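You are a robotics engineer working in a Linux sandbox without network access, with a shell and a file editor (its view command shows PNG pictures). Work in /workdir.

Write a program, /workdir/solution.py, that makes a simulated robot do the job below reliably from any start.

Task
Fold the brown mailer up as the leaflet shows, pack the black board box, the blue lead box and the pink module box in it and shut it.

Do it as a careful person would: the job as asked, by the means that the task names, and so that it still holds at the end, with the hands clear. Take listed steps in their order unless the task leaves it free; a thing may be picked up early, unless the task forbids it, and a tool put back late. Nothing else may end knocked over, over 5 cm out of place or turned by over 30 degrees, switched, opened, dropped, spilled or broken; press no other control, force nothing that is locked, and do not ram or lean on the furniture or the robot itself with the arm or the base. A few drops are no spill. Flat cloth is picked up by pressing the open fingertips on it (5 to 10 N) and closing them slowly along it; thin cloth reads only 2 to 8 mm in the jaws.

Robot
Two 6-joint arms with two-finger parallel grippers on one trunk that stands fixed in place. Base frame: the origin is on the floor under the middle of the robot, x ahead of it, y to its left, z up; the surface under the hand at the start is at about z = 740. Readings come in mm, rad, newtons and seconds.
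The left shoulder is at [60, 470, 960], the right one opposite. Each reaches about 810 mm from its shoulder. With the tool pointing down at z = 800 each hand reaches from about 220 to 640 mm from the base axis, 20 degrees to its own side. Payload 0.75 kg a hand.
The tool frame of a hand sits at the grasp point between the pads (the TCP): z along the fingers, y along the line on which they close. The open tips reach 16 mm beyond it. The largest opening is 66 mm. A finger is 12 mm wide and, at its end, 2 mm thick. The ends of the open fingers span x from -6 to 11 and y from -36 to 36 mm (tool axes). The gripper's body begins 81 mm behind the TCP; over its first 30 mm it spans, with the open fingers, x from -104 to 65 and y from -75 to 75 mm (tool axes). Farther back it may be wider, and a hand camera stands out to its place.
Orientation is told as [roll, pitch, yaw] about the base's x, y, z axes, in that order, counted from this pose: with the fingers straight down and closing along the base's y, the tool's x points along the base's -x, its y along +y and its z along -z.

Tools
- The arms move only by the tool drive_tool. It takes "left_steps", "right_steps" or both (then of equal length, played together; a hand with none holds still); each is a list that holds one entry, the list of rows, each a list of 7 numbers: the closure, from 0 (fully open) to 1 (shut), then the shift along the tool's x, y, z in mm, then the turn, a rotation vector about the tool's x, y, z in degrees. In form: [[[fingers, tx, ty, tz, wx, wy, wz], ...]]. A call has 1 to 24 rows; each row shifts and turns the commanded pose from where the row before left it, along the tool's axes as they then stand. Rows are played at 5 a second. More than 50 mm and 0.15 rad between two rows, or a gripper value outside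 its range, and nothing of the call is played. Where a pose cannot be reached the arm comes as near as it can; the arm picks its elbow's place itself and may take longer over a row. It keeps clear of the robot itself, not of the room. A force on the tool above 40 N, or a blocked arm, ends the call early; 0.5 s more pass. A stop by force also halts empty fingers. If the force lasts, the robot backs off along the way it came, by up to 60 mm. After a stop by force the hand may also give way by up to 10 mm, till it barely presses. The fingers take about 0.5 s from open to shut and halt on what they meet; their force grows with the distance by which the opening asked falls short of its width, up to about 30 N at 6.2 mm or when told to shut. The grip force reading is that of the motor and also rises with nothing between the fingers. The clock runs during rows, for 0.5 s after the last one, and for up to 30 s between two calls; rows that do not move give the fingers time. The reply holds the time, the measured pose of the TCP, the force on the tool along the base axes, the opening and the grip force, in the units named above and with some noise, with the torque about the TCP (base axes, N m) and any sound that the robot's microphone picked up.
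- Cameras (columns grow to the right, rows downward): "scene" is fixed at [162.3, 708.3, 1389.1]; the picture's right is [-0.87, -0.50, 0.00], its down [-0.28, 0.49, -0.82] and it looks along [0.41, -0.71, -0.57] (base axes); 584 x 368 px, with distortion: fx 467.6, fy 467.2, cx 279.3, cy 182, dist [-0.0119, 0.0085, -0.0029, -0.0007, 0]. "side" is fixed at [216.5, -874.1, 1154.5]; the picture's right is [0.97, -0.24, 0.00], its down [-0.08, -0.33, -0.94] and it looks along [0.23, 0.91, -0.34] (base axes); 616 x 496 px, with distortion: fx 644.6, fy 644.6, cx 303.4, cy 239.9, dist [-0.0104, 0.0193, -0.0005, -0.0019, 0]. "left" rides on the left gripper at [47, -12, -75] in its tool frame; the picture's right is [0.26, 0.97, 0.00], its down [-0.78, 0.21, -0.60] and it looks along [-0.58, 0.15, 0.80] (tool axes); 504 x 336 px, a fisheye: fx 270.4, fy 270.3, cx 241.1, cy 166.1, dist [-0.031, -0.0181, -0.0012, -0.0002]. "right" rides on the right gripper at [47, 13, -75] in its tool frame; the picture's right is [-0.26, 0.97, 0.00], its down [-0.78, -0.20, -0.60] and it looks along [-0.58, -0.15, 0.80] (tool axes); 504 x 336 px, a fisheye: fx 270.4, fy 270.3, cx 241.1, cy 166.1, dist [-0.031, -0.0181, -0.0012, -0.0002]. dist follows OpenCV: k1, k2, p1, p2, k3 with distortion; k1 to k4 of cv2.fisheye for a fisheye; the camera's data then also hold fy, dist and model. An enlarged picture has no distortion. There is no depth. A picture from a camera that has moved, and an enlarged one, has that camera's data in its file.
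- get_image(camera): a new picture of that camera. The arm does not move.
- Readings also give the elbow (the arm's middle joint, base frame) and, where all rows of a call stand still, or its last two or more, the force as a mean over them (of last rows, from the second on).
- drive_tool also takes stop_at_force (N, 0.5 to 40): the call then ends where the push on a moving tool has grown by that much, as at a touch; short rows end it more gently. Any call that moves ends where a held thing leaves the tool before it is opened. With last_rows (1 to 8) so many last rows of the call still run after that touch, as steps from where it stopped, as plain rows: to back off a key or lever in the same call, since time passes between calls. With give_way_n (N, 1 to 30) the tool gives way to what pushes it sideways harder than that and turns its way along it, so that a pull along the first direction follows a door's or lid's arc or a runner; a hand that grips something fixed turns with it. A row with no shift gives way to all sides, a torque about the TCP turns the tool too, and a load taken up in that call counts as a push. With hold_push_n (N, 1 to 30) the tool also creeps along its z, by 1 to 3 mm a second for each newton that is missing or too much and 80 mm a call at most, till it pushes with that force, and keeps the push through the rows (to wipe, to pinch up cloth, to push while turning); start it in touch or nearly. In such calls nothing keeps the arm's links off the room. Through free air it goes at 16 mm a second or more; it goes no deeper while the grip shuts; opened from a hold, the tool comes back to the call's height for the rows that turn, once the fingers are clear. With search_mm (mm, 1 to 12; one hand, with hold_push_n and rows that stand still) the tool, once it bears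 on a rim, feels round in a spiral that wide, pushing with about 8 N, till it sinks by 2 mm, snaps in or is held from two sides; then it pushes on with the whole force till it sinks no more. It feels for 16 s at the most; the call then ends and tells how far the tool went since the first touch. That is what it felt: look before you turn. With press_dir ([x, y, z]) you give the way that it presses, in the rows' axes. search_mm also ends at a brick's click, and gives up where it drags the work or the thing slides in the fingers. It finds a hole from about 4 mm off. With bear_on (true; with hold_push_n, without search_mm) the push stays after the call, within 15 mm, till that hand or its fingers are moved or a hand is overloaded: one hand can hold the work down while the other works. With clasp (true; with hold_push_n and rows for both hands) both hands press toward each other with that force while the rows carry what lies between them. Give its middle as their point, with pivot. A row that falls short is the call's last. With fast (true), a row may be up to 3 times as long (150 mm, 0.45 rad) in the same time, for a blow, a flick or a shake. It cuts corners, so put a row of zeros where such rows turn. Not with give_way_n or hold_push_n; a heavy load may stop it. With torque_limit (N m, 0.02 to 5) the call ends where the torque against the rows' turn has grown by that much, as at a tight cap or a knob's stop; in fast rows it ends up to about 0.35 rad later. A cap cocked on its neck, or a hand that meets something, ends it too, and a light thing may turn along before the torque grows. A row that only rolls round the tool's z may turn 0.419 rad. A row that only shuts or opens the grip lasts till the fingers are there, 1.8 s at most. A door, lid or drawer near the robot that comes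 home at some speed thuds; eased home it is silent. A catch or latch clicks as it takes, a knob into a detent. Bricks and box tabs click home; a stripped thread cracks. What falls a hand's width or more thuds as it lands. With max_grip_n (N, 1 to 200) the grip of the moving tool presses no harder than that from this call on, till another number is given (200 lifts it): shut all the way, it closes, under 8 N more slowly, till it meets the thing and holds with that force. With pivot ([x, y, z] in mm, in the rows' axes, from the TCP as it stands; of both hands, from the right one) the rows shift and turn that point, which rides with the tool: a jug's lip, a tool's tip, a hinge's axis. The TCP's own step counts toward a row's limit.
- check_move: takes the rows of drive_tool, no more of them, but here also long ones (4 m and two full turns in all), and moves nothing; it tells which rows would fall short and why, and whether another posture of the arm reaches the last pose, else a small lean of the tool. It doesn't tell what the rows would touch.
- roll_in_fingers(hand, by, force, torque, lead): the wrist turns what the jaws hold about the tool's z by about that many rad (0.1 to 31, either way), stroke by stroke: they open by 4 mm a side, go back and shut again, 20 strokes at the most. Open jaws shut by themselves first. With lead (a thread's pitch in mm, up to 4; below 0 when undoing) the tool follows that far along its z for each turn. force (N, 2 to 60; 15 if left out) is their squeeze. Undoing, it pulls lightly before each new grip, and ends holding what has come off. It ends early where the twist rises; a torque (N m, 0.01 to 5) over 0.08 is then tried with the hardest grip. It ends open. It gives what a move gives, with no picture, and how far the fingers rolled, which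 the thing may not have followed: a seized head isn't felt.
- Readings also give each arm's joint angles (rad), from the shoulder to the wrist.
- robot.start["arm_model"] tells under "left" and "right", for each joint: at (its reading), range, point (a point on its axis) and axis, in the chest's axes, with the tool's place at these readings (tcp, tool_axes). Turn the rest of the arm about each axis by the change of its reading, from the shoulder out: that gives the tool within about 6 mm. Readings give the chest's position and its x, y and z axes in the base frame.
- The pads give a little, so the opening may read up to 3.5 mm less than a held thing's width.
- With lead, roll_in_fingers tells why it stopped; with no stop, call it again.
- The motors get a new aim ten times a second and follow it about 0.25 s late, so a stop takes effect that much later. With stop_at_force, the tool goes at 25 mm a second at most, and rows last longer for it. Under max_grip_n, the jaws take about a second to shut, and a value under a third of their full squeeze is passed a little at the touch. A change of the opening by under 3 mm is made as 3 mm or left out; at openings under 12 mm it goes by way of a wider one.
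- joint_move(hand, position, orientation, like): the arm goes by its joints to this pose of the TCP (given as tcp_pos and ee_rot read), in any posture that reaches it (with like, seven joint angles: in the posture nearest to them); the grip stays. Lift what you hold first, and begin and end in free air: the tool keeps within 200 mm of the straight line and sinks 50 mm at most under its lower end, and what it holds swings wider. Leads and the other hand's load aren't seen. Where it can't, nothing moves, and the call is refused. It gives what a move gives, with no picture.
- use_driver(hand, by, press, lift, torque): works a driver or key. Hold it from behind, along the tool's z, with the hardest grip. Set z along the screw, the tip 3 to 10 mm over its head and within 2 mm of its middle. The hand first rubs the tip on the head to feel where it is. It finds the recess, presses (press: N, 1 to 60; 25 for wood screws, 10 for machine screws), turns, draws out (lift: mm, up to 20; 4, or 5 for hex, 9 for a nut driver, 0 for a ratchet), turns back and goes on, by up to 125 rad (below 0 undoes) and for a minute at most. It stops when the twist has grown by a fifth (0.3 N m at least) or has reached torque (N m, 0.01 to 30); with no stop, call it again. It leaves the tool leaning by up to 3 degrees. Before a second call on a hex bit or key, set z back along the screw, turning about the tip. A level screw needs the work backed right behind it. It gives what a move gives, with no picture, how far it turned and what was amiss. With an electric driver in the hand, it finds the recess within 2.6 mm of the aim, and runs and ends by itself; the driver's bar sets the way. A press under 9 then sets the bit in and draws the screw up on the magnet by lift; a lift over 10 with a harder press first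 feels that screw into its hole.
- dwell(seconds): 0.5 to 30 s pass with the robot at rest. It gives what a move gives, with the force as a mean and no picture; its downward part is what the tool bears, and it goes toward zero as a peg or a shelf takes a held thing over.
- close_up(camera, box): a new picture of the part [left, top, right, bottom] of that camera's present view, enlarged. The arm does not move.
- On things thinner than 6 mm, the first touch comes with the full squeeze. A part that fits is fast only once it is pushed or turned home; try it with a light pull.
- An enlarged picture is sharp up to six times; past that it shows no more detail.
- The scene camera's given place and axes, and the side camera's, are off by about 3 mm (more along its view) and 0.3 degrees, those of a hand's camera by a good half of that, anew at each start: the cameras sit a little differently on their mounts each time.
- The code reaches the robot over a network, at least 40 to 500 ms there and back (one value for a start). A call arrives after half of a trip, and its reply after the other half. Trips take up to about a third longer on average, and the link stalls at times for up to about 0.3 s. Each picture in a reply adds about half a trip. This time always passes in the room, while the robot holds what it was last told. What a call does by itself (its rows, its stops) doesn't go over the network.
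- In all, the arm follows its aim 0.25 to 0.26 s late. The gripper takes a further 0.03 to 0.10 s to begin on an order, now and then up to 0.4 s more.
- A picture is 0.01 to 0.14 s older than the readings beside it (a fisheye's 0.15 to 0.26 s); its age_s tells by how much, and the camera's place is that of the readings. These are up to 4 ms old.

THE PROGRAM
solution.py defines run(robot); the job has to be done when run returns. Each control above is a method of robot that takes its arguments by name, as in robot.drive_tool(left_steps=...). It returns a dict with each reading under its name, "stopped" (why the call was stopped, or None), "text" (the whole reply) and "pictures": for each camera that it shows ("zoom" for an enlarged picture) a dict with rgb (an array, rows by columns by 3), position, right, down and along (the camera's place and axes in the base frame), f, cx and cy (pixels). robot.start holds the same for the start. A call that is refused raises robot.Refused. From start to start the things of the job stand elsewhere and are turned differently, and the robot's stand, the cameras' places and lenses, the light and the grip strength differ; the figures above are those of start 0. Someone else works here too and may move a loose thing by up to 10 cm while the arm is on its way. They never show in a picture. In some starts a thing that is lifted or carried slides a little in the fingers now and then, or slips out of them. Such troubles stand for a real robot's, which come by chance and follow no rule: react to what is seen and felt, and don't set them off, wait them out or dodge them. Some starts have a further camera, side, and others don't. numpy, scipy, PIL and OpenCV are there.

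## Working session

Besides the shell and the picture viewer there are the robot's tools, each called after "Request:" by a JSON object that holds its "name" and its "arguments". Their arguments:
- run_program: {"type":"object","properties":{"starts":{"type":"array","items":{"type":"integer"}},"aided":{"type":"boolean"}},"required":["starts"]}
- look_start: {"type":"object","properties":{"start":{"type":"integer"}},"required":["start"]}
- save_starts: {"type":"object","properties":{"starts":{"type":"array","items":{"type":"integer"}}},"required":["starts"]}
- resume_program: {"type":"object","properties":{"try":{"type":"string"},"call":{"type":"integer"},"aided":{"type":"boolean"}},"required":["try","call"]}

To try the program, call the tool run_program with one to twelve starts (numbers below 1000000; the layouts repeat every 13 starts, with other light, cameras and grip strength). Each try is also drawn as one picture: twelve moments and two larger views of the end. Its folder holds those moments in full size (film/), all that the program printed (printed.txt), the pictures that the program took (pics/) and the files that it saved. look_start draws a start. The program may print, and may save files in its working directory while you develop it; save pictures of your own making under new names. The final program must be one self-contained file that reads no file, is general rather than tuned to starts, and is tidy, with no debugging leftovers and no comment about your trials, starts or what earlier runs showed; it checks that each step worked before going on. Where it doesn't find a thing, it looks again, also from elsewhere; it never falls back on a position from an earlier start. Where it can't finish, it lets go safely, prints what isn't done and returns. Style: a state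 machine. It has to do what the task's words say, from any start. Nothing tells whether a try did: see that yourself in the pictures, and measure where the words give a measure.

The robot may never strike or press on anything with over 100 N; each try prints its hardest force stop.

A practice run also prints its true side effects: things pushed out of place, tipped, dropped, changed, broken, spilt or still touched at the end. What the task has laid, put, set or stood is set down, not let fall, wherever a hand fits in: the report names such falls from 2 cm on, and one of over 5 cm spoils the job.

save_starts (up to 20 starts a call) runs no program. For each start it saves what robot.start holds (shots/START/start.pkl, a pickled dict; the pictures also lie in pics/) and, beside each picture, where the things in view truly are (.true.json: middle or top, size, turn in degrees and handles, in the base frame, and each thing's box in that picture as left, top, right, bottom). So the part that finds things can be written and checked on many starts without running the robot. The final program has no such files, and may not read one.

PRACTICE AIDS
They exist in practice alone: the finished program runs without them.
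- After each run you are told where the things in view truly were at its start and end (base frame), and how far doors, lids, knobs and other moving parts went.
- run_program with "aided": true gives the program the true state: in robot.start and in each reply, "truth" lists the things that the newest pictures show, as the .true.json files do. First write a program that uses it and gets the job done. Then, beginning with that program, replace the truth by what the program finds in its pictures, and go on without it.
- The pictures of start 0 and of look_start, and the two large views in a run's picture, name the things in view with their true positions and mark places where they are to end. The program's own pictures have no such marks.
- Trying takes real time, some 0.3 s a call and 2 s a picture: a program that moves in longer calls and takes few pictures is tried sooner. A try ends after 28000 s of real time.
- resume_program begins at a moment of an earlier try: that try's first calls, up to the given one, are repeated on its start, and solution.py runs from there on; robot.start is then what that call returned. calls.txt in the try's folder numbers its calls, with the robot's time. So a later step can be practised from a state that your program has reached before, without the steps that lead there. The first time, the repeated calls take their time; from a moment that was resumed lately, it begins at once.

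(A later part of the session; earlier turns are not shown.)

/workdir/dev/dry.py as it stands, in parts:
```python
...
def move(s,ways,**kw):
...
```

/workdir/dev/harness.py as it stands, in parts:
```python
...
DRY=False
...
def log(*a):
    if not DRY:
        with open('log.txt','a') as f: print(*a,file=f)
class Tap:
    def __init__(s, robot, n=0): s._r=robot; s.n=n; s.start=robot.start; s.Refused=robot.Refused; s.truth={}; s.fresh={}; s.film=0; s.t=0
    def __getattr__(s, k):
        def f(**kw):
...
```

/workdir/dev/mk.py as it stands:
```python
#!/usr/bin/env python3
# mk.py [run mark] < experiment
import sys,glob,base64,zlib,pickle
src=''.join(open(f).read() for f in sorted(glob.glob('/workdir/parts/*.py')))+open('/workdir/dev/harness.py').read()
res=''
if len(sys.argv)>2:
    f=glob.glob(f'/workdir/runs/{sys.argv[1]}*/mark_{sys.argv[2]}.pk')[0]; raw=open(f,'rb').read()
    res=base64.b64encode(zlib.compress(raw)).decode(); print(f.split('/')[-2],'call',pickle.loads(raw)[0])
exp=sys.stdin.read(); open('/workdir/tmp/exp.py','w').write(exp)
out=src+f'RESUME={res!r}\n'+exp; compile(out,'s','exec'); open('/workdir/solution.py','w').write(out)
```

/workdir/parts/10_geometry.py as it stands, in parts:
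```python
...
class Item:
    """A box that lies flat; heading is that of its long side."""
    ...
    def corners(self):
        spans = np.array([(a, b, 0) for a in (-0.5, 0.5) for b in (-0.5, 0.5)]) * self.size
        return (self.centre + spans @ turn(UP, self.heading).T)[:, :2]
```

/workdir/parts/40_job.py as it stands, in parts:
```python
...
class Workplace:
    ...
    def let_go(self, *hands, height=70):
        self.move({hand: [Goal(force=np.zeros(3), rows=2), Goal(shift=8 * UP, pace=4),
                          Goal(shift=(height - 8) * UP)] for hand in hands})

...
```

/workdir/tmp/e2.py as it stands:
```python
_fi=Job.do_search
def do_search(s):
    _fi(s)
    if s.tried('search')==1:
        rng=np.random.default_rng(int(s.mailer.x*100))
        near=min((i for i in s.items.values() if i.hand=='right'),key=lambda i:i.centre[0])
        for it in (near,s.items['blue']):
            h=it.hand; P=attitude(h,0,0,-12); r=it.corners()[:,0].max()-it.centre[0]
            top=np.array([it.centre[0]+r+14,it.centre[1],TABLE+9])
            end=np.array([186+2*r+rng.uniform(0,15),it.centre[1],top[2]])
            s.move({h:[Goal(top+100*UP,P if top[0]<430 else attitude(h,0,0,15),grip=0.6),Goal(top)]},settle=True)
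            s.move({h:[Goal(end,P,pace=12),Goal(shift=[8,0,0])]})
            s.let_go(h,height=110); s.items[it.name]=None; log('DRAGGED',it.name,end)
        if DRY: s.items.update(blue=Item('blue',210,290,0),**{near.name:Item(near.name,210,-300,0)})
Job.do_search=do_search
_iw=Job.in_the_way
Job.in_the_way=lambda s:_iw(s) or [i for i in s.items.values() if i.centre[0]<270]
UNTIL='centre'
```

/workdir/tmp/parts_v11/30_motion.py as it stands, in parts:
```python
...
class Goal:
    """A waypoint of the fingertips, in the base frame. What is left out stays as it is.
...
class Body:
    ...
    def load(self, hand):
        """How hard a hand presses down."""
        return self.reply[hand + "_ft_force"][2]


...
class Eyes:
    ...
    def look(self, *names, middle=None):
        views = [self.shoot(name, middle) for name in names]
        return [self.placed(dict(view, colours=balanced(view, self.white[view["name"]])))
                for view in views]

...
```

Request:
{"name": "run_program", "arguments": {"starts": [12,15,8], "aided": true}}

```text
start 12: the program ran to its end; ended at 165 s after 109 calls; force stops 0; side effects: none; picture: runs/123_start12/film.png
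truly, at the start (base frame, mm): brown mailer middle [429.0, -142.0, 741.0], turned -4.0 degrees; black board box middle [290.0, -478.0, 749.0], turned -31.0 degrees; brown mailer inside top [429.0, -138.0, 743.0], turned -4.0 degrees; blue lead box middle [525.0, 289.0, 750.0], turned 37.0 degrees; pink module box middle [280.0, -291.0, 757.0], turned 112.0 degrees; brown mailer left lid wing middle [327.0, 35.0, 741.0], turned to 0.0 degrees (shut 90.0, open 0.0); brown mailer lid middle [440.0, 27.0, 741.0], turned to -0.0 degrees (shut 90.0, open 0.0); brown mailer tuck flap middle [445.0, 107.0, 741.0], turned to -0.0 degrees (shut 90.0, open 0.0); brown mailer left back ear middle [310.0, -50.0, 741.0], turned to 0.0 degrees (shut 90.0, open 0.0); brown mailer back wall middle [435.0, -56.0, 741.0], turned to -0.0 degrees (shut 90.0, open 0.0); brown mailer left front ear middle [299.0, -218.0, 741.0], turned to -0.0 degrees (shut 90.0, open 0.0); brown mailer left outer wall middle [297.0, -134.0, 741.0], turned to -0.0 degrees (shut 90.0, open 0.0); brown mailer right lid wing middle [553.0, 21.0, 741.0], turned to 0.0 degrees (shut 90.0, open 0.0); brown mailer left wall top middle [265.0, -132.0, 741.0], turned to 0.0 degrees (shut 90.0, open 0.0); brown mailer front wall middle [424.0, -227.0, 741.0], turned to 0.0 degrees (shut 90.0, open 0.0); brown mailer left inner wall middle [233.0, -130.0, 741.0], turned to 0.0 degrees (shut 90.0, open 0.0)
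truly, at the end (base frame, mm): brown mailer middle [429.0, -142.0, 741.0], turned -4.0 degrees; black board box middle [290.0, -478.0, 749.0], turned -31.0 degrees; brown mailer inside top [429.0, -138.0, 743.0], turned -4.0 degrees; blue lead box middle [317.0, 327.0, 750.0], turned -180.0 degrees; pink module box middle [406.0, -420.0, 757.0], turned 8.0 degrees; brown mailer left front ear middle [299.0, -218.0, 741.0], turned to -0.0 degrees (shut 90.0, open 0.0); brown mailer left lid wing middle [327.0, 35.0, 741.0], turned to 0.0 degrees (shut 90.0, open 0.0); brown mailer left outer wall middle [297.0, -134.0, 741.0], turned to -0.0 degrees (shut 90.0, open 0.0); brown mailer left wall top middle [265.0, -132.0, 741.0], turned to 0.0 degrees (shut 90.0, open 0.0); brown mailer front wall middle [424.0, -227.0, 741.0], turned to 0.0 degrees (shut 90.0, open 0.0); brown mailer left back ear middle [310.0, -50.0, 741.0], turned to 0.0 degrees (shut 90.0, open 0.0); brown mailer left inner wall middle [233.0, -130.0, 741.0], turned to 0.0 degrees (shut 90.0, open 0.0); brown mailer lid middle [440.0, 27.0, 741.0], turned to -0.0 degrees (shut 90.0, open 0.0); brown mailer tuck flap middle [445.0, 107.0, 741.0], turned to -0.0 degrees (shut 90.0, open 0.0); brown mailer back wall middle [435.0, -56.0, 741.0], turned to -0.0 degrees (shut 90.0, open 0.0); brown mailer right front ear middle [548.0, -234.0, 741.0], turned to -0.0 degrees (shut 90.0, open 0.0)
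truly, parts that move: brown mailer left lid wing turns from 90 (shut) to 0 (open) degrees: 0 at the start, 0 to 0 on the way, 0 at the end; brown mailer lid turns from 90 (shut) to 0 (open) degrees: -0 at the start, -0 to -0 on the way, -0 at the end; brown mailer tuck flap turns from 90 (shut) to 0 (open) degrees: -0 at the start, -0 to -0 on the way, -0 at the end; brown mailer left back ear turns from 90 (shut) to 0 (open) degrees: 0 at the start, 0 to 0 on the way, 0 at the end; brown mailer back wall turns from 90 (shut) to 0 (open) degrees: -0 at the start, -0 to -0 on the way, -0 at the end; brown mailer left front ear turns from 90 (shut) to 0 (open) degrees: -0 at the start, -0 to -0 on the way, -0 at the end; brown mailer left outer wall turns from 90 (shut) to 0 (open) degrees: -0 at the start, -0 to -0 on the way, -0 at the end; brown mailer right lid wing turns from 90 (shut) to 0 (open) degrees: 0 at the start, 0 to 0 on the way, 0 at the end
search2 .. centre_3301

start 15: the program ran to its end; ended at 237 s after 162 calls; force stops 0; side effects: none; picture: runs/123_start15/film.png
truly, at the start (base frame, mm): brown mailer middle [335.0, -128.0, 741.0], turned -59.0 degrees; black board box middle [342.0, -472.0, 749.0], turned 70.0 degrees; brown mailer inside top [339.0, -126.0, 743.0], turned -59.0 degrees; blue lead box middle [451.0, 279.0, 750.0], turned -8.0 degrees; pink module box middle [538.0, -342.0, 757.0], turned -135.0 degrees; brown mailer left wall top middle [252.0, 14.0, 741.0], turned to 0.0 degrees (shut 90.0, open 0.0); brown mailer left outer wall middle [268.0, -14.0, 741.0], turned to -0.0 degrees (shut 90.0, open 0.0); brown mailer left inner wall middle [235.0, 41.0, 741.0], turned to 0.0 degrees (shut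 90.0, open 0.0); brown mailer left back ear middle [344.0, 22.0, 741.0], turned to 0.0 degrees (shut 90.0, open 0.0); brown mailer left front ear middle [200.0, -64.0, 741.0], turned to -0.0 degrees (shut 90.0, open 0.0); brown mailer left lid wing middle [425.0, 56.0, 741.0], turned to 0.0 degrees (shut 90.0, open 0.0); brown mailer back wall middle [409.0, -85.0, 741.0], turned to -0.0 degrees (shut 90.0, open 0.0); brown mailer front wall middle [262.0, -172.0, 741.0], turned to 0.0 degrees (shut 90.0, open 0.0); brown mailer lid middle [481.0, -42.0, 741.0], turned to -0.0 degrees (shut 90.0, open 0.0); brown mailer right inner wall middle [435.0, -298.0, 741.0], turned to 0.0 degrees (shut 90.0, open 0.0); brown mailer right front ear middle [326.0, -279.0, 741.0], turned to -0.0 degrees (shut 90.0, open 0.0)
truly, at the end (base frame, mm): brown mailer middle [335.0, -128.0, 741.0], turned -59.0 degrees; black board box middle [319.0, -435.0, 749.0], turned -172.0 degrees; brown mailer inside top [339.0, -126.0, 743.0], turned -59.0 degrees; blue lead box middle [311.0, 331.0, 750.0], turned 0.0 degrees; pink module box middle [539.0, -418.0, 757.0], turned 5.0 degrees; brown mailer front wall middle [262.0, -172.0, 741.0], turned to 0.0 degrees (shut 90.0, open 0.0); brown mailer left inner wall middle [235.0, 41.0, 741.0], turned to 0.0 degrees (shut 90.0, open 0.0); brown mailer left wall top middle [252.0, 14.0, 741.0], turned to 0.0 degrees (shut 90.0, open 0.0); brown mailer left outer wall middle [268.0, -14.0, 741.0], turned to -0.0 degrees (shut 90.0, open 0.0); brown mailer right front ear middle [326.0, -279.0, 741.0], turned to -0.0 degrees (shut 90.0, open 0.0); brown mailer left back ear middle [344.0, 22.0, 741.0], turned to 0.0 degrees (shut 90.0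, open 0.0); brown mailer left front ear middle [200.0, -64.0, 741.0], turned to -0.0 degrees (shut 90.0, open 0.0); brown mailer right outer wall middle [403.0, -242.0, 741.0], turned to -0.0 degrees (shut 90.0, open 0.0); brown mailer right wall top middle [419.0, -270.0, 741.0], turned to 0.0 degrees (shut 90.0, open 0.0); brown mailer left lid wing middle [425.0, 56.0, 741.0], turned to 0.0 degrees (shut 90.0, open 0.0); brown mailer back wall middle [409.0, -85.0, 741.0], turned to -0.0 degrees (shut 90.0, open 0.0)
truly, parts that move: brown mailer left wall top turns from 90 (shut) to 0 (open) degrees: 0 at the start, 0 to 0 on the way, 0 at the end; brown mailer left outer wall turns from 90 (shut) to 0 (open) degrees: -0 at the start, -0 to -0 on the way, -0 at the end; brown mailer left inner wall turns from 90 (shut) to 0 (open) degrees: 0 at the start, 0 to 0 on the way, 0 at the end; brown mailer left back ear turns from 90 (shut) to 0 (open) degrees: 0 at the start, 0 to 0 on the way, 0 at the end; brown mailer left front ear turns from 90 (shut) to 0 (open) degrees: -0 at the start, -0 to -0 on the way, -0 at the end; brown mailer left lid wing turns from 90 (shut) to 0 (open) degrees: 0 at the start, 0 to 0 on the way, 0 at the end; brown mailer back wall turns from 90 (shut) to 0 (open) degrees: -0 at the start, -0 to -0 on the way, -0 at the end; brown mailer front wall turns from 90 (shut) to 0 (open) degrees: 0 at the start, 0 to 0 on the way, 0 at the end
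search2 .. centre_3301

start 8: the program ran to its end; ended at 216 s after 147 calls; force stops 0; side effects: none; picture: runs/123_start8/film.png
truly, at the start (base frame, mm): brown mailer middle [357.0, -28.0, 741.0], turned -60.0 degrees; black board box middle [362.0, -307.0, 749.0], turned -28.0 degrees; brown mailer inside top [360.0, -26.0, 743.0], turned -60.0 degrees; blue lead box middle [461.0, 249.0, 750.0], turned -11.0 degrees; pink module box middle [526.0, -339.0, 757.0], turned 49.0 degrees; brown mailer left outer wall middle [290.0, 86.0, 741.0], turned to -0.0 degrees (shut 90.0, open 0.0); brown mailer left back ear middle [366.0, 122.0, 741.0], turned to 0.0 degrees (shut 90.0, open 0.0); brown mailer back wall middle [431.0, 15.0, 741.0], turned to -0.0 degrees (shut 90.0, open 0.0); brown mailer right inner wall middle [456.0, -198.0, 741.0], turned to 0.0 degrees (shut 90.0, open 0.0); brown mailer left wall top middle [273.0, 114.0, 741.0], turned to 0.0 degrees (shut 90.0, open 0.0); brown mailer right wall top middle [440.0, -170.0, 741.0], turned to 0.0 degrees (shut 90.0, open 0.0); brown mailer right front ear middle [347.0, -178.0, 741.0], turned to -0.0 degrees (shut 90.0, open 0.0); brown mailer left front ear middle [221.0, 37.0, 741.0], turned to -0.0 degrees (shut 90.0, open 0.0); brown mailer front wall middle [283.0, -71.0, 741.0], turned to 0.0 degrees (shut 90.0, open 0.0); brown mailer left inner wall middle [257.0, 142.0, 741.0], turned to 0.0 degrees (shut 90.0, open 0.0); brown mailer left lid wing middle [446.0, 156.0, 741.0], turned to 0.0 degrees (shut 90.0, open 0.0)
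truly, at the end (base frame, mm): brown mailer middle [357.0, -28.0, 741.0], turned -60.0 degrees; black board box middle [342.0, -421.0, 749.0], turned -169.0 degrees; brown mailer inside top [360.0, -26.0, 743.0], turned -60.0 degrees; blue lead box middle [319.0, 326.0, 750.0], turned 1.0 degrees; pink module box middle [524.0, -421.0, 757.0], turned -174.0 degrees; brown mailer left wall top middle [273.0, 114.0, 741.0], turned to 0.0 degrees (shut 90.0, open 0.0); brown mailer left outer wall middle [290.0, 86.0, 741.0], turned to -0.0 degrees (shut 90.0, open 0.0); brown mailer left inner wall middle [257.0, 142.0, 741.0], turned to 0.0 degrees (shut 90.0, open 0.0); brown mailer left front ear middle [221.0, 37.0, 741.0], turned to -0.0 degrees (shut 90.0, open 0.0); brown mailer front wall middle [283.0, -71.0, 741.0], turned to 0.0 degrees (shut 90.0, open 0.0); brown mailer right front ear middle [347.0, -178.0, 741.0], turned to -0.0 degrees (shut 90.0, open 0.0); brown mailer left back ear middle [366.0, 122.0, 741.0], turned to 0.0 degrees (shut 90.0, open 0.0); brown mailer right outer wall middle [424.0, -142.0, 741.0], turned to -0.0 degrees (shut 90.0, open 0.0); brown mailer right wall top middle [440.0, -170.0, 741.0], turned to 0.0 degrees (shut 90.0, open 0.0); brown mailer back wall middle [431.0, 15.0, 741.0], turned to -0.0 degrees (shut 90.0, open 0.0); brown mailer left lid wing middle [446.0, 156.0, 741.0], turned to 0.0 degrees (shut 90.0, open 0.0)
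truly, parts that move: brown mailer left outer wall turns from 90 (shut) to 0 (open) degrees: -0 at the start, -0 to -0 on the way, -0 at the end; brown mailer left back ear turns from 90 (shut) to 0 (open) degrees: 0 at the start, 0 to 0 on the way, 0 at the end; brown mailer back wall turns from 90 (shut) to 0 (open) degrees: -0 at the start, -0 to -0 on the way, -0 at the end; brown mailer right inner wall turns from 90 (shut) to 0 (open) degrees: 0 at the start, 0 to 0 on the way, 0 at the end; brown mailer left wall top turns from 90 (shut) to 0 (open) degrees: 0 at the start, 0 to 0 on the way, 0 at the end; brown mailer right wall top turns from 90 (shut) to 0 (open) degrees: 0 at the start, 0 to 0 on the way, 0 at the end; brown mailer right front ear turns from 90 (shut) to 0 (open) degrees: -0 at the start, -0 to -0 on the way, -0 at the end; brown mailer left front ear turns from 90 (shut) to 0 (open) degrees: -0 at the start, -0 to -0 on the way, -0 at the end
search2 .. centre_3301
```

```bash
cd /workdir; for s in 12 15 8; do echo == $s; grep -v "lower\|glance\|^survey\|^table\|picked\|^hover [a-z]* [34]" runs/123_start$s/log.txt | sed 's/array//; s/  */ /g' | cut -c1-100 | awk '/DRAGGED/{p=1} p' | grep -v "find .* [01]\.[0-9] "; done; cat > tmp/sh2.py <<'E'
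import sys; sys.path.insert(0,'dev'); from vl import *
G=load()
for f in sorted(glob.glob('runs/123_*/look00[45]*.pk')):
    d=pickle.load(open(f,'rb'))
    if d['tag']=='table': print(f[5:],[(k[:4],t['centre'][:2],t['yaw']) for k,t in d['truth'].items() if 'box' in k and t['centre'][0]<280])
E
python3 tmp/sh2.py
```

```text
== 12
DRAGGED pink [ 246. -292. 749.]
DRAGGED blue [292. 292.2 749. ]
MARK search2 43 t=65
 find pink 2.7 (([ 248.1, -379.4, 757. ]), 111, 34.0)
MARK clear_pink1 48 t=67
 drawn r [-262.6 80.5 35.1] lag [-0.2 -1.1 0.1] F [-0.3 4.1 4.8] gap 0.0
hover pink 110 ('true', [338.0, -400.0, 757.0], 112.0, 0)
MARK clear_blue1 75 t=118
hover blue 110 ('true', [273.0, 261.0, 750.0], 100.0, 0)
LOOK 109 425 -141 86.6 err -4.2 0.8 0.6 |
MARK centre_3301 109 t=163
real 102.71483016014099
== 15
DRAGGED black [ 268.6 -475.7 749. ]
DRAGGED blue [273.8 277.2 749. ]
MARK search2 44 t=64
 find black 4.3 (([ 233.7, -475.7, 749.5]), 7, 19.0)
 find blue 2.4 (([226.6, 270.3, 750.5]), -1, 21.0)
MARK clear_pink1 49 t=67
hover pink 110 ('true', [538.0, -342.0, 757.0], -135.0, 0)
hover pink 110 ('true', [570.0, -384.0, 757.0], -137.0, 0)
MARK clear_blue1 85 t=123
 drawn l [198.1 378.2 23.1] lag [-1.9 -2.7 1.1] F [-4.4 1.6 9.5] gap 0.0
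hover blue 110 ('true', [312.0, 298.0, 750.0], 0.0, 0)
MARK clear_black1 119 t=172
 drawn r [-176.6 -262.7 21.3] lag [0.9 0.9 1.3] F [-5.9 1.3 11.1] gap 0.0
hover black 110 ('true', [324.0, -448.0, 749.0], 89.0, 0)
hover black 110 ('true', [324.0, -448.0, 749.0], 89.0, 0)
LOOK 162 342 -131 30.9 err 6.8 -3.1 -0.1 |
MARK centre_3301 162 t=235
real 136.81995224952698
== 8
DRAGGED black [ 289.6 -304.3 749. ]
DRAGGED blue [276.7 251.2 749. ]
MARK search2 42 t=62
 find black 4.7 (([ 252.9, -295. , 749.5]), 137, 19.0)
 find blue 3.3 (([231.5, 243.4, 750.5]), -1, 21.0)
MARK clear_pink1 47 t=64
hover pink 110 ('true', [526.0, -339.0, 757.0], 49.0, 0)
MARK clear_black1 77 t=111
 drawn r [-182.8 -273.8 19.7] lag [ 1.2 -4. -0.3] F [-4. 2.2 3.7] gap 0.0
hover black 110 ('true', [318.0, -339.0, 749.0], -43.0, 0)
 find black 2.4 (([ 314.6, -339.4, 749.5]), 136, 19.0)
 find black 2.0 (([ 313.7, -339.6, 749.5]), 137, 19.0)
MARK clear_blue1 107 t=163
 drawn l [127.5 284.8 22.1] lag [1.9 0.2 0.1] F [-2.9 2.5 4.8] gap 0.0
hover blue 110 ('true', [317.0, 281.0, 750.0], 0.0, 0)
 find blue 2.2 (([312.4, 283. , 750.5]), 180, 21.0)
LOOK 147 352 -26 30.2 err -4.8 1.8 0.2 |
MARK centre_3301 147 t=214
real 125.18583989143372
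123_start12/look0048.pk [('blue', [273.0, 261.0], 100.0), ('pink', [251.0, -378.0], 112.0)]
123_start15/look0049.pk [('blac', [237.0, -474.0], 90.0), ('blue', [224.0, 272.0], 0.0)]
123_start8/look0047.pk [('blac', [260.0, -296.0], -42.0), ('blue', [235.0, 240.0], 0.0)]
```

```bash
cd /workdir; python3 - <<'E'
s=open('tmp/e2.py').read()
s=s.replace("            s.let_go(h,height=110)","""            if not DRY:
                s.eyes.look(h,*s.eyes.fixed); t=[t for k,t in s.body.robot.fresh.items() if k.startswith(it.name) and 'box' in k][0]
                gap=Item(it.name,*t['centre'][:2],t['yaw']).corners()[:,0].min()-180
                s.move({h:[Goal(shift=[-8-max(0,min(gap,45)-4),0,0],pace=4),Goal(shift=[10,0,0])]})
            s.let_go(h,height=110)""")
s=s.replace("        if DRY: s.items.update","        s.eyes.fixed={}\n        if DRY: s.items.update")
open('tmp/e3.py','w').write(s)
E
python3 dev/mk.py < tmp/e3.py; python3 dev/dry.py -b -l 8 2>&1 | cut -c1-150 | grep -v jump | sort | uniq | head
```

```text
 .. centre_3301
dry ok
```

Request:
{"name": "run_program", "arguments": {"starts": [25,21,3], "aided": true}}

```text
start 25: the program ran to its end; ended at 187 s after 143 calls; force stops 0; side effects: none; picture: runs/124_start25/film.png
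truly, at the start (base frame, mm): brown mailer middle [429.0, -142.0, 741.0], turned -4.0 degrees; black board box middle [290.0, -478.0, 749.0], turned -31.0 degrees; brown mailer inside top [429.0, -138.0, 743.0], turned -4.0 degrees; blue lead box middle [525.0, 289.0, 750.0], turned 37.0 degrees; pink module box middle [280.0, -291.0, 757.0], turned 112.0 degrees; brown mailer left lid wing middle [327.0, 35.0, 741.0], turned to 0.0 degrees (shut 90.0, open 0.0); brown mailer left back ear middle [310.0, -50.0, 741.0], turned to 0.0 degrees (shut 90.0, open 0.0); brown mailer lid middle [440.0, 27.0, 741.0], turned to -0.0 degrees (shut 90.0, open 0.0); brown mailer left outer wall middle [297.0, -134.0, 741.0], turned to -0.0 degrees (shut 90.0, open 0.0); brown mailer left wall top middle [265.0, -132.0, 741.0], turned to 0.0 degrees (shut 90.0, open 0.0); brown mailer left inner wall middle [233.0, -130.0, 741.0], turned to 0.0 degrees (shut 90.0, open 0.0); brown mailer back wall middle [435.0, -56.0, 741.0], turned to -0.0 degrees (shut 90.0, open 0.0); brown mailer tuck flap middle [445.0, 107.0, 741.0], turned to -0.0 degrees (shut 90.0, open 0.0); brown mailer left front ear middle [299.0, -218.0, 741.0], turned to -0.0 degrees (shut 90.0, open 0.0); brown mailer front wall middle [424.0, -227.0, 741.0], turned to 0.0 degrees (shut 90.0, open 0.0); brown mailer right lid wing middle [553.0, 21.0, 741.0], turned to 0.0 degrees (shut 90.0, open 0.0)
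truly, at the end (base frame, mm): brown mailer middle [429.0, -142.0, 741.0], turned -4.0 degrees; black board box middle [290.0, -478.0, 749.0], turned -31.0 degrees; brown mailer inside top [429.0, -138.0, 743.0], turned -4.0 degrees; blue lead box middle [313.0, 328.0, 750.0], turned -180.0 degrees; pink module box middle [406.0, -420.0, 757.0], turned -171.0 degrees; brown mailer left front ear middle [299.0, -218.0, 741.0], turned to -0.0 degrees (shut 90.0, open 0.0); brown mailer left lid wing middle [327.0, 35.0, 741.0], turned to 0.0 degrees (shut 90.0, open 0.0); brown mailer left outer wall middle [297.0, -134.0, 741.0], turned to -0.0 degrees (shut 90.0, open 0.0); brown mailer left wall top middle [265.0, -132.0, 741.0], turned to 0.0 degrees (shut 90.0, open 0.0); brown mailer front wall middle [424.0, -227.0, 741.0], turned to 0.0 degrees (shut 90.0, open 0.0); brown mailer left back ear middle [310.0, -50.0, 741.0], turned to 0.0 degrees (shut 90.0, open 0.0); brown mailer left inner wall middle [233.0, -130.0, 741.0], turned to 0.0 degrees (shut 90.0, open 0.0); brown mailer lid middle [440.0, 27.0, 741.0], turned to -0.0 degrees (shut 90.0, open 0.0); brown mailer tuck flap middle [445.0, 107.0, 741.0], turned to -0.0 degrees (shut 90.0, open 0.0); brown mailer back wall middle [435.0, -56.0, 741.0], turned to -0.0 degrees (shut 90.0, open 0.0); brown mailer right front ear middle [548.0, -234.0, 741.0], turned to -0.0 degrees (shut 90.0, open 0.0)
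truly, parts that move: brown mailer left lid wing turns from 90 (shut) to 0 (open) degrees: 0 at the start, 0 to 0 on the way, 0 at the end; brown mailer left back ear turns from 90 (shut) to 0 (open) degrees: 0 at the start, 0 to 0 on the way, 0 at the end; brown mailer lid turns from 90 (shut) to 0 (open) degrees: -0 at the start, -0 to -0 on the way, -0 at the end; brown mailer left outer wall turns from 90 (shut) to 0 (open) degrees: -0 at the start, -0 to -0 on the way, -0 at the end; brown mailer left wall top turns from 90 (shut) to 0 (open) degrees: 0 at the start, 0 to 0 on the way, 0 at the end; brown mailer left inner wall turns from 90 (shut) to 0 (open) degrees: 0 at the start, 0 to 0 on the way, 0 at the end; brown mailer back wall turns from 90 (shut) to 0 (open) degrees: -0 at the start, -0 to -0 on the way, -0 at the end; brown mailer tuck flap turns from 90 (shut) to 0 (open) degrees: -0 at the start, -0 to -0 on the way, -0 at the end
search2 .. centre_3301

start 21: the program ran to its end; ended at 237 s after 166 calls; force stops 0; side effects: none; picture: runs/124_start21/film.png
truly, at the start (base frame, mm): brown mailer middle [357.0, -28.0, 741.0], turned -60.0 degrees; black board box middle [362.0, -307.0, 749.0], turned -28.0 degrees; brown mailer inside top [360.0, -26.0, 743.0], turned -60.0 degrees; blue lead box middle [461.0, 249.0, 750.0], turned -11.0 degrees; pink module box middle [526.0, -339.0, 757.0], turned 49.0 degrees; brown mailer left outer wall middle [290.0, 86.0, 741.0], turned to -0.0 degrees (shut 90.0, open 0.0); brown mailer left back ear middle [366.0, 122.0, 741.0], turned to 0.0 degrees (shut 90.0, open 0.0); brown mailer back wall middle [431.0, 15.0, 741.0], turned to -0.0 degrees (shut 90.0,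 open 0.0); brown mailer left wall top middle [273.0, 114.0, 741.0], turned to 0.0 degrees (shut 90.0, open 0.0); brown mailer right inner wall middle [456.0, -198.0, 741.0], turned to 0.0 degrees (shut 90.0, open 0.0); brown mailer left inner wall middle [257.0, 142.0, 741.0], turned to 0.0 degrees (shut 90.0, open 0.0); brown mailer left front ear middle [221.0, 37.0, 741.0], turned to -0.0 degrees (shut 90.0, open 0.0); brown mailer front wall middle [283.0, -71.0, 741.0], turned to 0.0 degrees (shut 90.0, open 0.0); brown mailer left lid wing middle [446.0, 156.0, 741.0], turned to 0.0 degrees (shut 90.0, open 0.0); brown mailer right wall top middle [440.0, -170.0, 741.0], turned to 0.0 degrees (shut 90.0, open 0.0); brown mailer lid middle [503.0, 58.0, 741.0], turned to -0.0 degrees (shut 90.0, open 0.0)
truly, at the end (base frame, mm): brown mailer middle [357.0, -28.0, 741.0], turned -60.0 degrees; black board box middle [311.0, -421.0, 749.0], turned -168.0 degrees; brown mailer inside top [360.0, -26.0, 743.0], turned -60.0 degrees; blue lead box middle [318.0, 327.0, 750.0], turned 1.0 degrees; pink module box middle [523.0, -420.0, 757.0], turned -174.0 degrees; brown mailer left wall top middle [273.0, 114.0, 741.0], turned to 0.0 degrees (shut 90.0, open 0.0); brown mailer left outer wall middle [290.0, 86.0, 741.0], turned to -0.0 degrees (shut 90.0, open 0.0); brown mailer left inner wall middle [257.0, 142.0, 741.0], turned to 0.0 degrees (shut 90.0, open 0.0); brown mailer left front ear middle [221.0, 37.0, 741.0], turned to -0.0 degrees (shut 90.0, open 0.0); brown mailer front wall middle [283.0, -71.0, 741.0], turned to 0.0 degrees (shut 90.0, open 0.0); brown mailer right front ear middle [347.0, -178.0, 741.0], turned to -0.0 degrees (shut 90.0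, open 0.0); brown mailer left back ear middle [366.0, 122.0, 741.0], turned to 0.0 degrees (shut 90.0, open 0.0); brown mailer right outer wall middle [424.0, -142.0, 741.0], turned to -0.0 degrees (shut 90.0, open 0.0); brown mailer right wall top middle [440.0, -170.0, 741.0], turned to 0.0 degrees (shut 90.0, open 0.0); brown mailer back wall middle [431.0, 15.0, 741.0], turned to -0.0 degrees (shut 90.0, open 0.0); brown mailer left lid wing middle [446.0, 156.0, 741.0], turned to 0.0 degrees (shut 90.0, open 0.0)
truly, parts that move: brown mailer left outer wall turns from 90 (shut) to 0 (open) degrees: -0 at the start, -0 to -0 on the way, -0 at the end; brown mailer left back ear turns from 90 (shut) to 0 (open) degrees: 0 at the start, 0 to 0 on the way, 0 at the end; brown mailer back wall turns from 90 (shut) to 0 (open) degrees: -0 at the start, -0 to -0 on the way, -0 at the end; brown mailer left wall top turns from 90 (shut) to 0 (open) degrees: 0 at the start, 0 to 0 on the way, 0 at the end; brown mailer right inner wall turns from 90 (shut) to 0 (open) degrees: 0 at the start, 0 to 0 on the way, 0 at the end; brown mailer left inner wall turns from 90 (shut) to 0 (open) degrees: 0 at the start, 0 to 0 on the way, 0 at the end; brown mailer left front ear turns from 90 (shut) to 0 (open) degrees: -0 at the start, -0 to -0 on the way, -0 at the end; brown mailer front wall turns from 90 (shut) to 0 (open) degrees: 0 at the start, 0 to 0 on the way, 0 at the end
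search2 .. centre_3301

start 3: the program ran to its end; ended at 216 s after 161 calls; force stops 0; side effects: none; picture: runs/124_start3/film.png
truly, at the start (base frame, mm): brown mailer middle [319.0, -11.0, 741.0], turned -89.0 degrees; black board box middle [348.0, -380.0, 749.0], turned 141.0 degrees; brown mailer inside top [323.0, -11.0, 743.0], turned -89.0 degrees; blue lead box middle [452.0, 225.0, 750.0], turned -5.0 degrees; pink module box middle [465.0, -290.0, 757.0], turned -82.0 degrees; brown mailer left outer wall middle [318.0, 122.0, 741.0], turned to -0.0 degrees (shut 90.0, open 0.0); brown mailer left wall top middle [318.0, 154.0, 741.0], turned to 0.0 degrees (shut 90.0, open 0.0); brown mailer left back ear middle [402.0, 115.0, 741.0], turned to 0.0 degrees (shut 90.0, open 0.0); brown mailer left inner wall middle [317.0, 186.0, 741.0], turned to 0.0 degrees (shut 90.0, open 0.0); brown mailer left front ear middle [234.0, 113.0, 741.0], turned to -0.0 degrees (shut 90.0, open 0.0); brown mailer back wall middle [405.0, -10.0, 741.0], turned to -0.0 degrees (shut 90.0, open 0.0); brown mailer left lid wing middle [488.0, 104.0, 741.0], turned to 0.0 degrees (shut 90.0, open 0.0); brown mailer front wall middle [234.0, -12.0, 741.0], turned to 0.0 degrees (shut 90.0, open 0.0); brown mailer lid middle [489.0, -9.0, 741.0], turned to -0.0 degrees (shut 90.0, open 0.0); brown mailer right back ear middle [404.0, -135.0, 741.0], turned to 0.0 degrees (shut 90.0, open 0.0); brown mailer right outer wall middle [320.0, -143.0, 741.0], turned to -0.0 degrees (shut 90.0, open 0.0)
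truly, at the end (base frame, mm): brown mailer middle [290.0, -32.0, 741.0], turned -72.0 degrees; black board box middle [317.0, -416.0, 749.0], turned 12.0 degrees; brown mailer inside top [294.0, -31.0, 743.0], turned -72.0 degrees; blue lead box middle [311.0, 333.0, 750.0], turned 1.0 degrees; pink module box middle [466.0, -414.0, 757.0], turned 7.0 degrees; brown mailer right front ear middle [248.0, -177.0, 742.0], turned to 0.0 degrees (shut 90.0, open 0.0); brown mailer left wall top middle [240.0, 125.0, 742.0], turned to -0.0 degrees (shut 90.0, open 0.0); brown mailer left outer wall middle [250.0, 94.0, 742.0], turned to 0.0 degrees (shut 90.0, open 0.0); brown mailer left inner wall middle [231.0, 155.0, 742.0], turned to -0.0 degrees (shut 90.0, open 0.0); brown mailer front wall middle [209.0, -58.0, 741.0], turned to 0.0 degrees (shut 90.0, open 0.0); brown mailer right outer wall middle [330.0, -158.0, 742.0], turned to 0.0 degrees (shut 90.0, open 0.0); brown mailer left front ear middle [172.0, 61.0, 742.0], turned to 0.0 degrees (shut 90.0, open 0.0); brown mailer left back ear middle [333.0, 112.0, 742.0], turned to 0.0 degrees (shut 90.0, open 0.0); brown mailer right wall top middle [340.0, -189.0, 742.0], turned to -0.0 degrees (shut 90.0, open 0.0); brown mailer right inner wall middle [350.0, -219.0, 742.0], turned to 0.0 degrees (shut 90.0, open 0.0); brown mailer right back ear middle [408.0, -125.0, 742.0], turned to 0.0 degrees (shut 90.0, open 0.0)
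truly, parts that move: brown mailer left outer wall turns from 90 (shut) to 0 (open) degrees: -0 at the start, -0 to -0 on the way, 0 at the end; brown mailer left wall top turns from 90 (shut) to 0 (open) degrees: 0 at the start, 0 to 0 on the way, -0 at the end; brown mailer left back ear turns from 90 (shut) to 0 (open) degrees: 0 at the start, 0 to 0 on the way, 0 at the end; brown mailer left inner wall turns from 90 (shut) to 0 (open) degrees: 0 at the start, 0 to 0 on the way, -0 at the end; brown mailer left front ear turns from 90 (shut) to 0 (open) degrees: -0 at the start, -0 to -0 on the way, 0 at the end; brown mailer back wall turns from 90 (shut) to 0 (open) degrees: -0 at the start, -0 to -0 on the way, 0 at the end; brown mailer left lid wing turns from 90 (shut) to 0 (open) degrees: 0 at the start, 0 to 0 on the way, 0 at the end; brown mailer front wall turns from 90 (shut) to 0 (open) degrees: 0 at the start, 0 to 0 on the way, 0 at the end
search2 .. centre_3301
```

```bash
cd /workdir; for s in 25 21 3; do echo == $s; grep -v "lower\|glance\|^survey\|^table\|picked\|^hover [a-z]* [34]" runs/124_start$s/log.txt | sed 's/array//; s/  */ /g' | cut -c1-100 | awk '/DRAGGED/{p=1} p' | grep -v "find .* [01]\.[0-9] \|inf None" | head -30; done; sed -i 's/123_\*\/look00\[45\]/124_*\/look00[5-9]/' tmp/sh2.py; python3 tmp/sh2.py | grep -v "\[\]"
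```

```text
== 25
DRAGGED pink [ 257.3 -291.3 749. ]
DRAGGED blue [286.5 292.7 749. ]
MARK search2 53 t=67
 find blue 5.7 (([214.5, 233.2, 750.5]), 206, 21.0)
 find pink 2.8 (([ 200. , -286.9, 757. ]), 89, 34.0)
MARK clear_pink1 74 t=90
 drawn r [-200.6 138.8 35. ] lag [-3.1 -4. -0. ] F [0.7 3.4 8.6] gap 0.0
hover pink 110 ('true', [282.0, -334.0, 757.0], 91.0, 0)
MARK clear_blue1 103 t=134
 drawn l [418.6 139. 21.5] lag [-2.4 0.2 -0.5] F [-1.1 3.9 8.2] gap 0.0
hover blue 110 ('true', [314.0, 284.0, 750.0], 115.0, 0)
LOOK 143 424 -141 86.6 err -4.5 1.1 0.6 |
MARK centre_3301 143 t=186
real 99.50211024284363
== 21
DRAGGED black [ 275.5 -305.4 749. ]
DRAGGED blue [285.2 250.7 749. ]
MARK search2 52 t=70
 find black 12.1 (([ 463.7, -595.5, 749.5]), 0, 19.0)
 find blue 4.3 (([216.8, 245. , 750.5]), 181, 21.0)
MARK clear_pink1 73 t=95
hover pink 110 ('true', [526.0, -339.0, 757.0], 49.0, 0)
MARK clear_black1 96 t=133
 drawn r [-204.1 -257. 19.2] lag [ 0.6 -5.1 -0.8] F [-2.1 2.4 2.9] gap 0.0
hover black 110 ('true', [302.0, -344.0, 749.0], -45.0, 0)
 find black 2.1 (([ 298.3, -344.2, 749.5]), 135, 19.0)
 find black 2.3 (([ 297.8, -344.2, 749.5]), 135, 19.0)
MARK clear_blue1 129 t=188
 drawn l [114.9 288.5 22.5] lag [ 0.7 -1.1 0.5] F [-2.5 1.6 6.2] gap 0.0
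hover blue 110 ('true', [310.0, 276.0, 750.0], 0.0, 0)
LOOK 166 352 -26 30.3 err -5.4 2.2 0.3 |
MARK centre_3301 166 t=236
real 115.282874584198
== 3
DRAGGED black [ 286. -388.5 749. ]
DRAGGED blue [268.8 220.1 749. ]
MARK search2 50 t=62
 find black 12.8 (([ 464.2, -573.9, 749.5]), 110, 19.0)
 find blue 5.4 (([218.4, 214.3, 750.5]), 180, 21.0)
 find black 7.2 (([ 224. , -376.9, 749.5]), 135, 19.0)
 find black 4.0 (([ 218.5, -378.8, 749.5]), -55, 19.0)
MARK clear_black1 74 t=88
 drawn r [ -4.5 -383.5 19.7] lag [ 3. -1.4 -0.3] F [-5.4 0.8 7.2] gap 0.0
hover black 110 ('true', [317.0, -391.0, 749.0], 125.0, 0)
 find black 2.1 (([ 311.1, -395.5, 749.5]), 123, 19.0)
MARK clear_pink1 104 t=137
hover pink 110 ('true', [465.0, -290.0, 757.0], -82.0, 0)
MARK clear_blue1 124 t=168
 drawn l [-11. 276.6 22.3] lag [ 3. -0.8 0.3] F [-4.3 -1.2 6.6] gap 0.0
hover blue 110 ('true', [301.0, 266.0, 750.0], -1.0, 0)
LOOK 161 288 -37 17.5 err -1.9 -4.7 -0.5 |
MARK centre_3301 161 t=216
real 114.13073468208313
124_start21/look0055.pk [('blac', [227.0, -297.0], -46.0), ('blue', [223.0, 241.0], 0.0)]
124_start21/look0058.pk [('blac', [227.0, -297.0], -46.0), ('blue', [223.0, 241.0], 0.0)]
124_start21/look0061.pk [('blac', [227.0, -297.0], -46.0), ('blue', [223.0, 241.0], 0.0)]
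124_start21/look0064.pk [('blac', [227.0, -297.0], -46.0), ('blue', [223.0, 241.0], 0.0)]
124_start21/look0067.pk [('blac', [227.0, -297.0], -46.0), ('blue', [223.0, 241.0], 0.0)]
124_start21/look0070.pk [('blac', [227.0, -297.0], -46.0), ('blue', [223.0, 241.0], 0.0)]
124_start21/look0073.pk [('blac', [227.0, -297.0], -46.0), ('blue', [223.0, 241.0], 0.0)]
124_start25/look0056.pk [('blue', [230.0, 253.0], 116.0), ('pink', [204.0, -287.0], 90.0)]
124_start25/look0059.pk [('blue', [230.0, 253.0], 116.0), ('pink', [204.0, -287.0], 90.0)]
124_start25/look0062.pk [('blue', [230.0, 253.0], 116.0), ('pink', [204.0, -287.0], 90.0)]
124_start25/look0065.pk [('blue', [230.0, 253.0], 116.0), ('pink', [204.0, -287.0], 90.0)]
124_start25/look0068.pk [('blue', [230.0, 253.0], 116.0), ('pink', [204.0, -287.0], 90.0)]
124_start25/look0071.pk [('blue', [230.0, 253.0], 116.0), ('pink', [204.0, -287.0], 90.0)]
124_start25/look0074.pk [('blue', [230.0, 253.0], 116.0), ('pink', [204.0, -287.0], 90.0)]
124_start3/look0053.pk [('blac', [226.0, -374.0], 125.0), ('blue', [222.0, 220.0], 0.0)]
124_start3/look0056.pk [('blac', [226.0, -374.0], 125.0), ('blue', [222.0, 220.0], 0.0)]
124_start3/look0059.pk [('blac', [226.0, -374.0], 125.0), ('blue', [222.0, 220.0], 0.0)]
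124_start3/look0062.pk [('blac', [226.0, -374.0], 125.0), ('blue', [222.0, 220.0], 0.0)]
124_start3/look0065.pk [('blac', [226.0, -374.0], 125.0), ('blue', [222.0, 220.0], 0.0)]
124_start3/look0068.pk [('blac', [226.0, -374.0], 125.0), ('blue', [222.0, 220.0], 0.0)]
124_start3/look0071.pk [('blac', [226.0, -374.0], 125.0), ('blue', [222.0, 220.0], 0.0)]
124_start3/look0074.pk [('blac', [226.0, -374.0], 125.0), ('blue', [222.0, 220.0], 0.0)]
```

```bash
cd /workdir; cat runs/120_start4152/printed.txt; grep -v "drive_tool$\|get_image$\|close_up$" runs/120_start4152/calls.txt | head -20; wc -l runs/120_start4152/calls.txt; ls runs/120_start4152/film; ls runs/120_start4152/pics | grep png | sort -n | tr '\n' ' ' | sed 's/.png//g; s/_right/r/g; s/_left/l/g; s/_zoom/z/g; s/_scene/S/g; s/_side/s/g'; echo;  ls runs/120_start6154/pics | grep png | sort -n | tr '\n' ' ' | sed 's/.png//g; s/_right/r/g; s/_left/l/g; s/_zoom/z/g; s/_scene/S/g; s/_side/s/g'
```

```text
trouble: the arm was stopped: stopped in row 9 (right hand): the force on the tool passed its limit at 40 N (the readings are from after the stop); the commanded pose is now the measured one
The mailer is folded, packed and shut.
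150 179.5 s dwell
179 224.8 s dwell
203 294.1 s dwell
204 309.7 s dwell
278 436.5 s dwell
279 452.1 s dwell
313 518.7 s dwell
321 548.9 s dwell
357 633.9 s dwell
365 664.0 s dwell
403 748.9 s dwell
424 810.0 s dwell
440 860.1 s dwell
487 967.1 s dwell
509 1031.1 s dwell
525 1084.0 s dwell
568 1173.5 s dwell
618 1298.5 s dwell
828 1651.0 s dwell
860 1723.5 s dwell
926 runs/120_start4152/calls.txt
00_0s.png
01_39s.png
02_86s.png
03_142s.png
04_240s.png
05_436s.png
06_634s.png
07_832s.png
08_1031s.png
09_1272s.png
10_1567s.png
11_1863s.png
000l 000r 000S 000s 001l 002r 003S 004s 006l 007r 010l 011r 013l 014r 017l 018r 020l 021r 023l 024r 027l 028r 029z 030z 033l 034r 035S 036s 041r 047r 075l 081l 108l 109r 111l 112r 113z 114z 117l 118r 119z 120z 127l 128r 129z 130z 140l 141r 144l 145r 146z 147z 149l 150r 151z 152z 159l 160r 161z 162z 180l 181r 183l 184r 185z 186z 189l 190r 191z 192z 196l 197r 198z 199z 213l 215l 216z 217z 249l 250r 252l 253r 254z 255z 258l 259r 260z 261z 267l 268r 269z 270z 281l 282r 284l 285r 286z 287z 289l 290r 291z 292z 297l 298r 299z 300z 322l 323r 325l 326r 327z 328z 332l 333r 334z 335z 342l 343r 344z 345z 370l 371r 373l 374r 375z 376z 381l 382r 383z 384z 390l 391r 392z 393z 417l 418r 420l 421r 422z 423z 428l 429r 430z 431z 435l 436r 437z 438z 453r 455r 456z 457z 475r 477r 478z 479z 504l 505r 507l 508r 509z 510z 515l 516r 517z 518z 524l 525r 526z 527z 541l 544l 545z 546z 565l 567l 568z 569z 591l 592r 594l 595r 596z 597z 601l 602r 603z 604z 610l 611r 612z 613z 644l 645r 647l 648r 649z 650z 654l 655r 656z 657z 662l 663r 664z 665z 697l 698r 700l 701r 702z 703z 708r 713r 733l 734r 735z 736z 745r 749l 750r 752l 753r 754z 755z 761l 766l 783l 784r 785z 786z 796l 800l 801r 803l 804r 805z 806z 809l 810r 811z 812z 825r 830r 845l 846r 847z 848z 857r 861l 862r 864l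 865r 866z 867z 870l 871r 872z 873z 879l 880r 881z 882z 895l 896r 898l 899r 900z 901z 904l 905r 906z 907z 912l 913r 914z 915z 928l 929r 931l 932r 933z 934z 937l 938r 939z 940z 944l 945r 946z 947z 964r 966r 967z 968z 984l 985r 987l 988r 989z 990z 
000l 000r 000S 000s 001l 002r 003S 004s 006l 007r 010l 011r 013l 014r 017l 018r 020l 021r 024l 025r 027l 029r 030z 031z 034l 035r 036S 037s 042r 048r 073l 079l 105l 106r 108l 109r 110z 111z 114l 115r 116z 117z 124l 125r 126z 127z 137l 138r 140l 141r 142z 143z 146l 147r 148z 149z 154l 155r 156z 158z 175l 176r 179l 180r 181z 182z 184l 185r 186z 187z 194l 195r 196z 197z 212l 214l 215z 216z 247l 248r 250l 251r 252z 253z 256l 257r 258z 259z 265l 266r 267z 268z 279l 280r 282l 283r 284z 285z 287l 288r 289z 290z 296l 298r 299z 300z 322l 323r 325l 326r 327z 328z 332l 333r 334z 335z 339l 340r 341z 342z 366l 367r 369l 370r 371z 372z 377l 378r 379z 380z 386l 387r 388z 389z 414l 415r 417l 418r 419z 420z 425l 426r 427z 428z 434l 435r 436z 437z 452r 454r 455z 456z 475r 477r 478z 479z 505l 506r 508l 509r 510z 511z 516l 517r 518z 519z 525l 526r 527z 528z 541l 544l 545z 546z 564l 566l 567z 568z 592l 593r 595l 596r 597z 598z 603r 609r 628l 629r 630z 631z 640r 644l 645r 647l 648r 649z 651z 657l 662l 678l 679r 680z 681z 690l 694l 695r 698l 699r 700z 701z 704l 705r 706z 707z 720r 725r 744l 745r 746z 747z 756r 760l 761r 763l 764r 765z 766z 769l 770r 771z 772z 777l 778r 779z 780z 793l 794r 796l 797r 798z 799z 802l 803r 804z 805z 808l 809r 810z 811z 824l 825r 827l 828r 829z 830z 833l 834r 835z 836z 842l 843r 844z 845z 864r 866r 867z 868z 883l 884r 886l 887r 888z 889z 
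```

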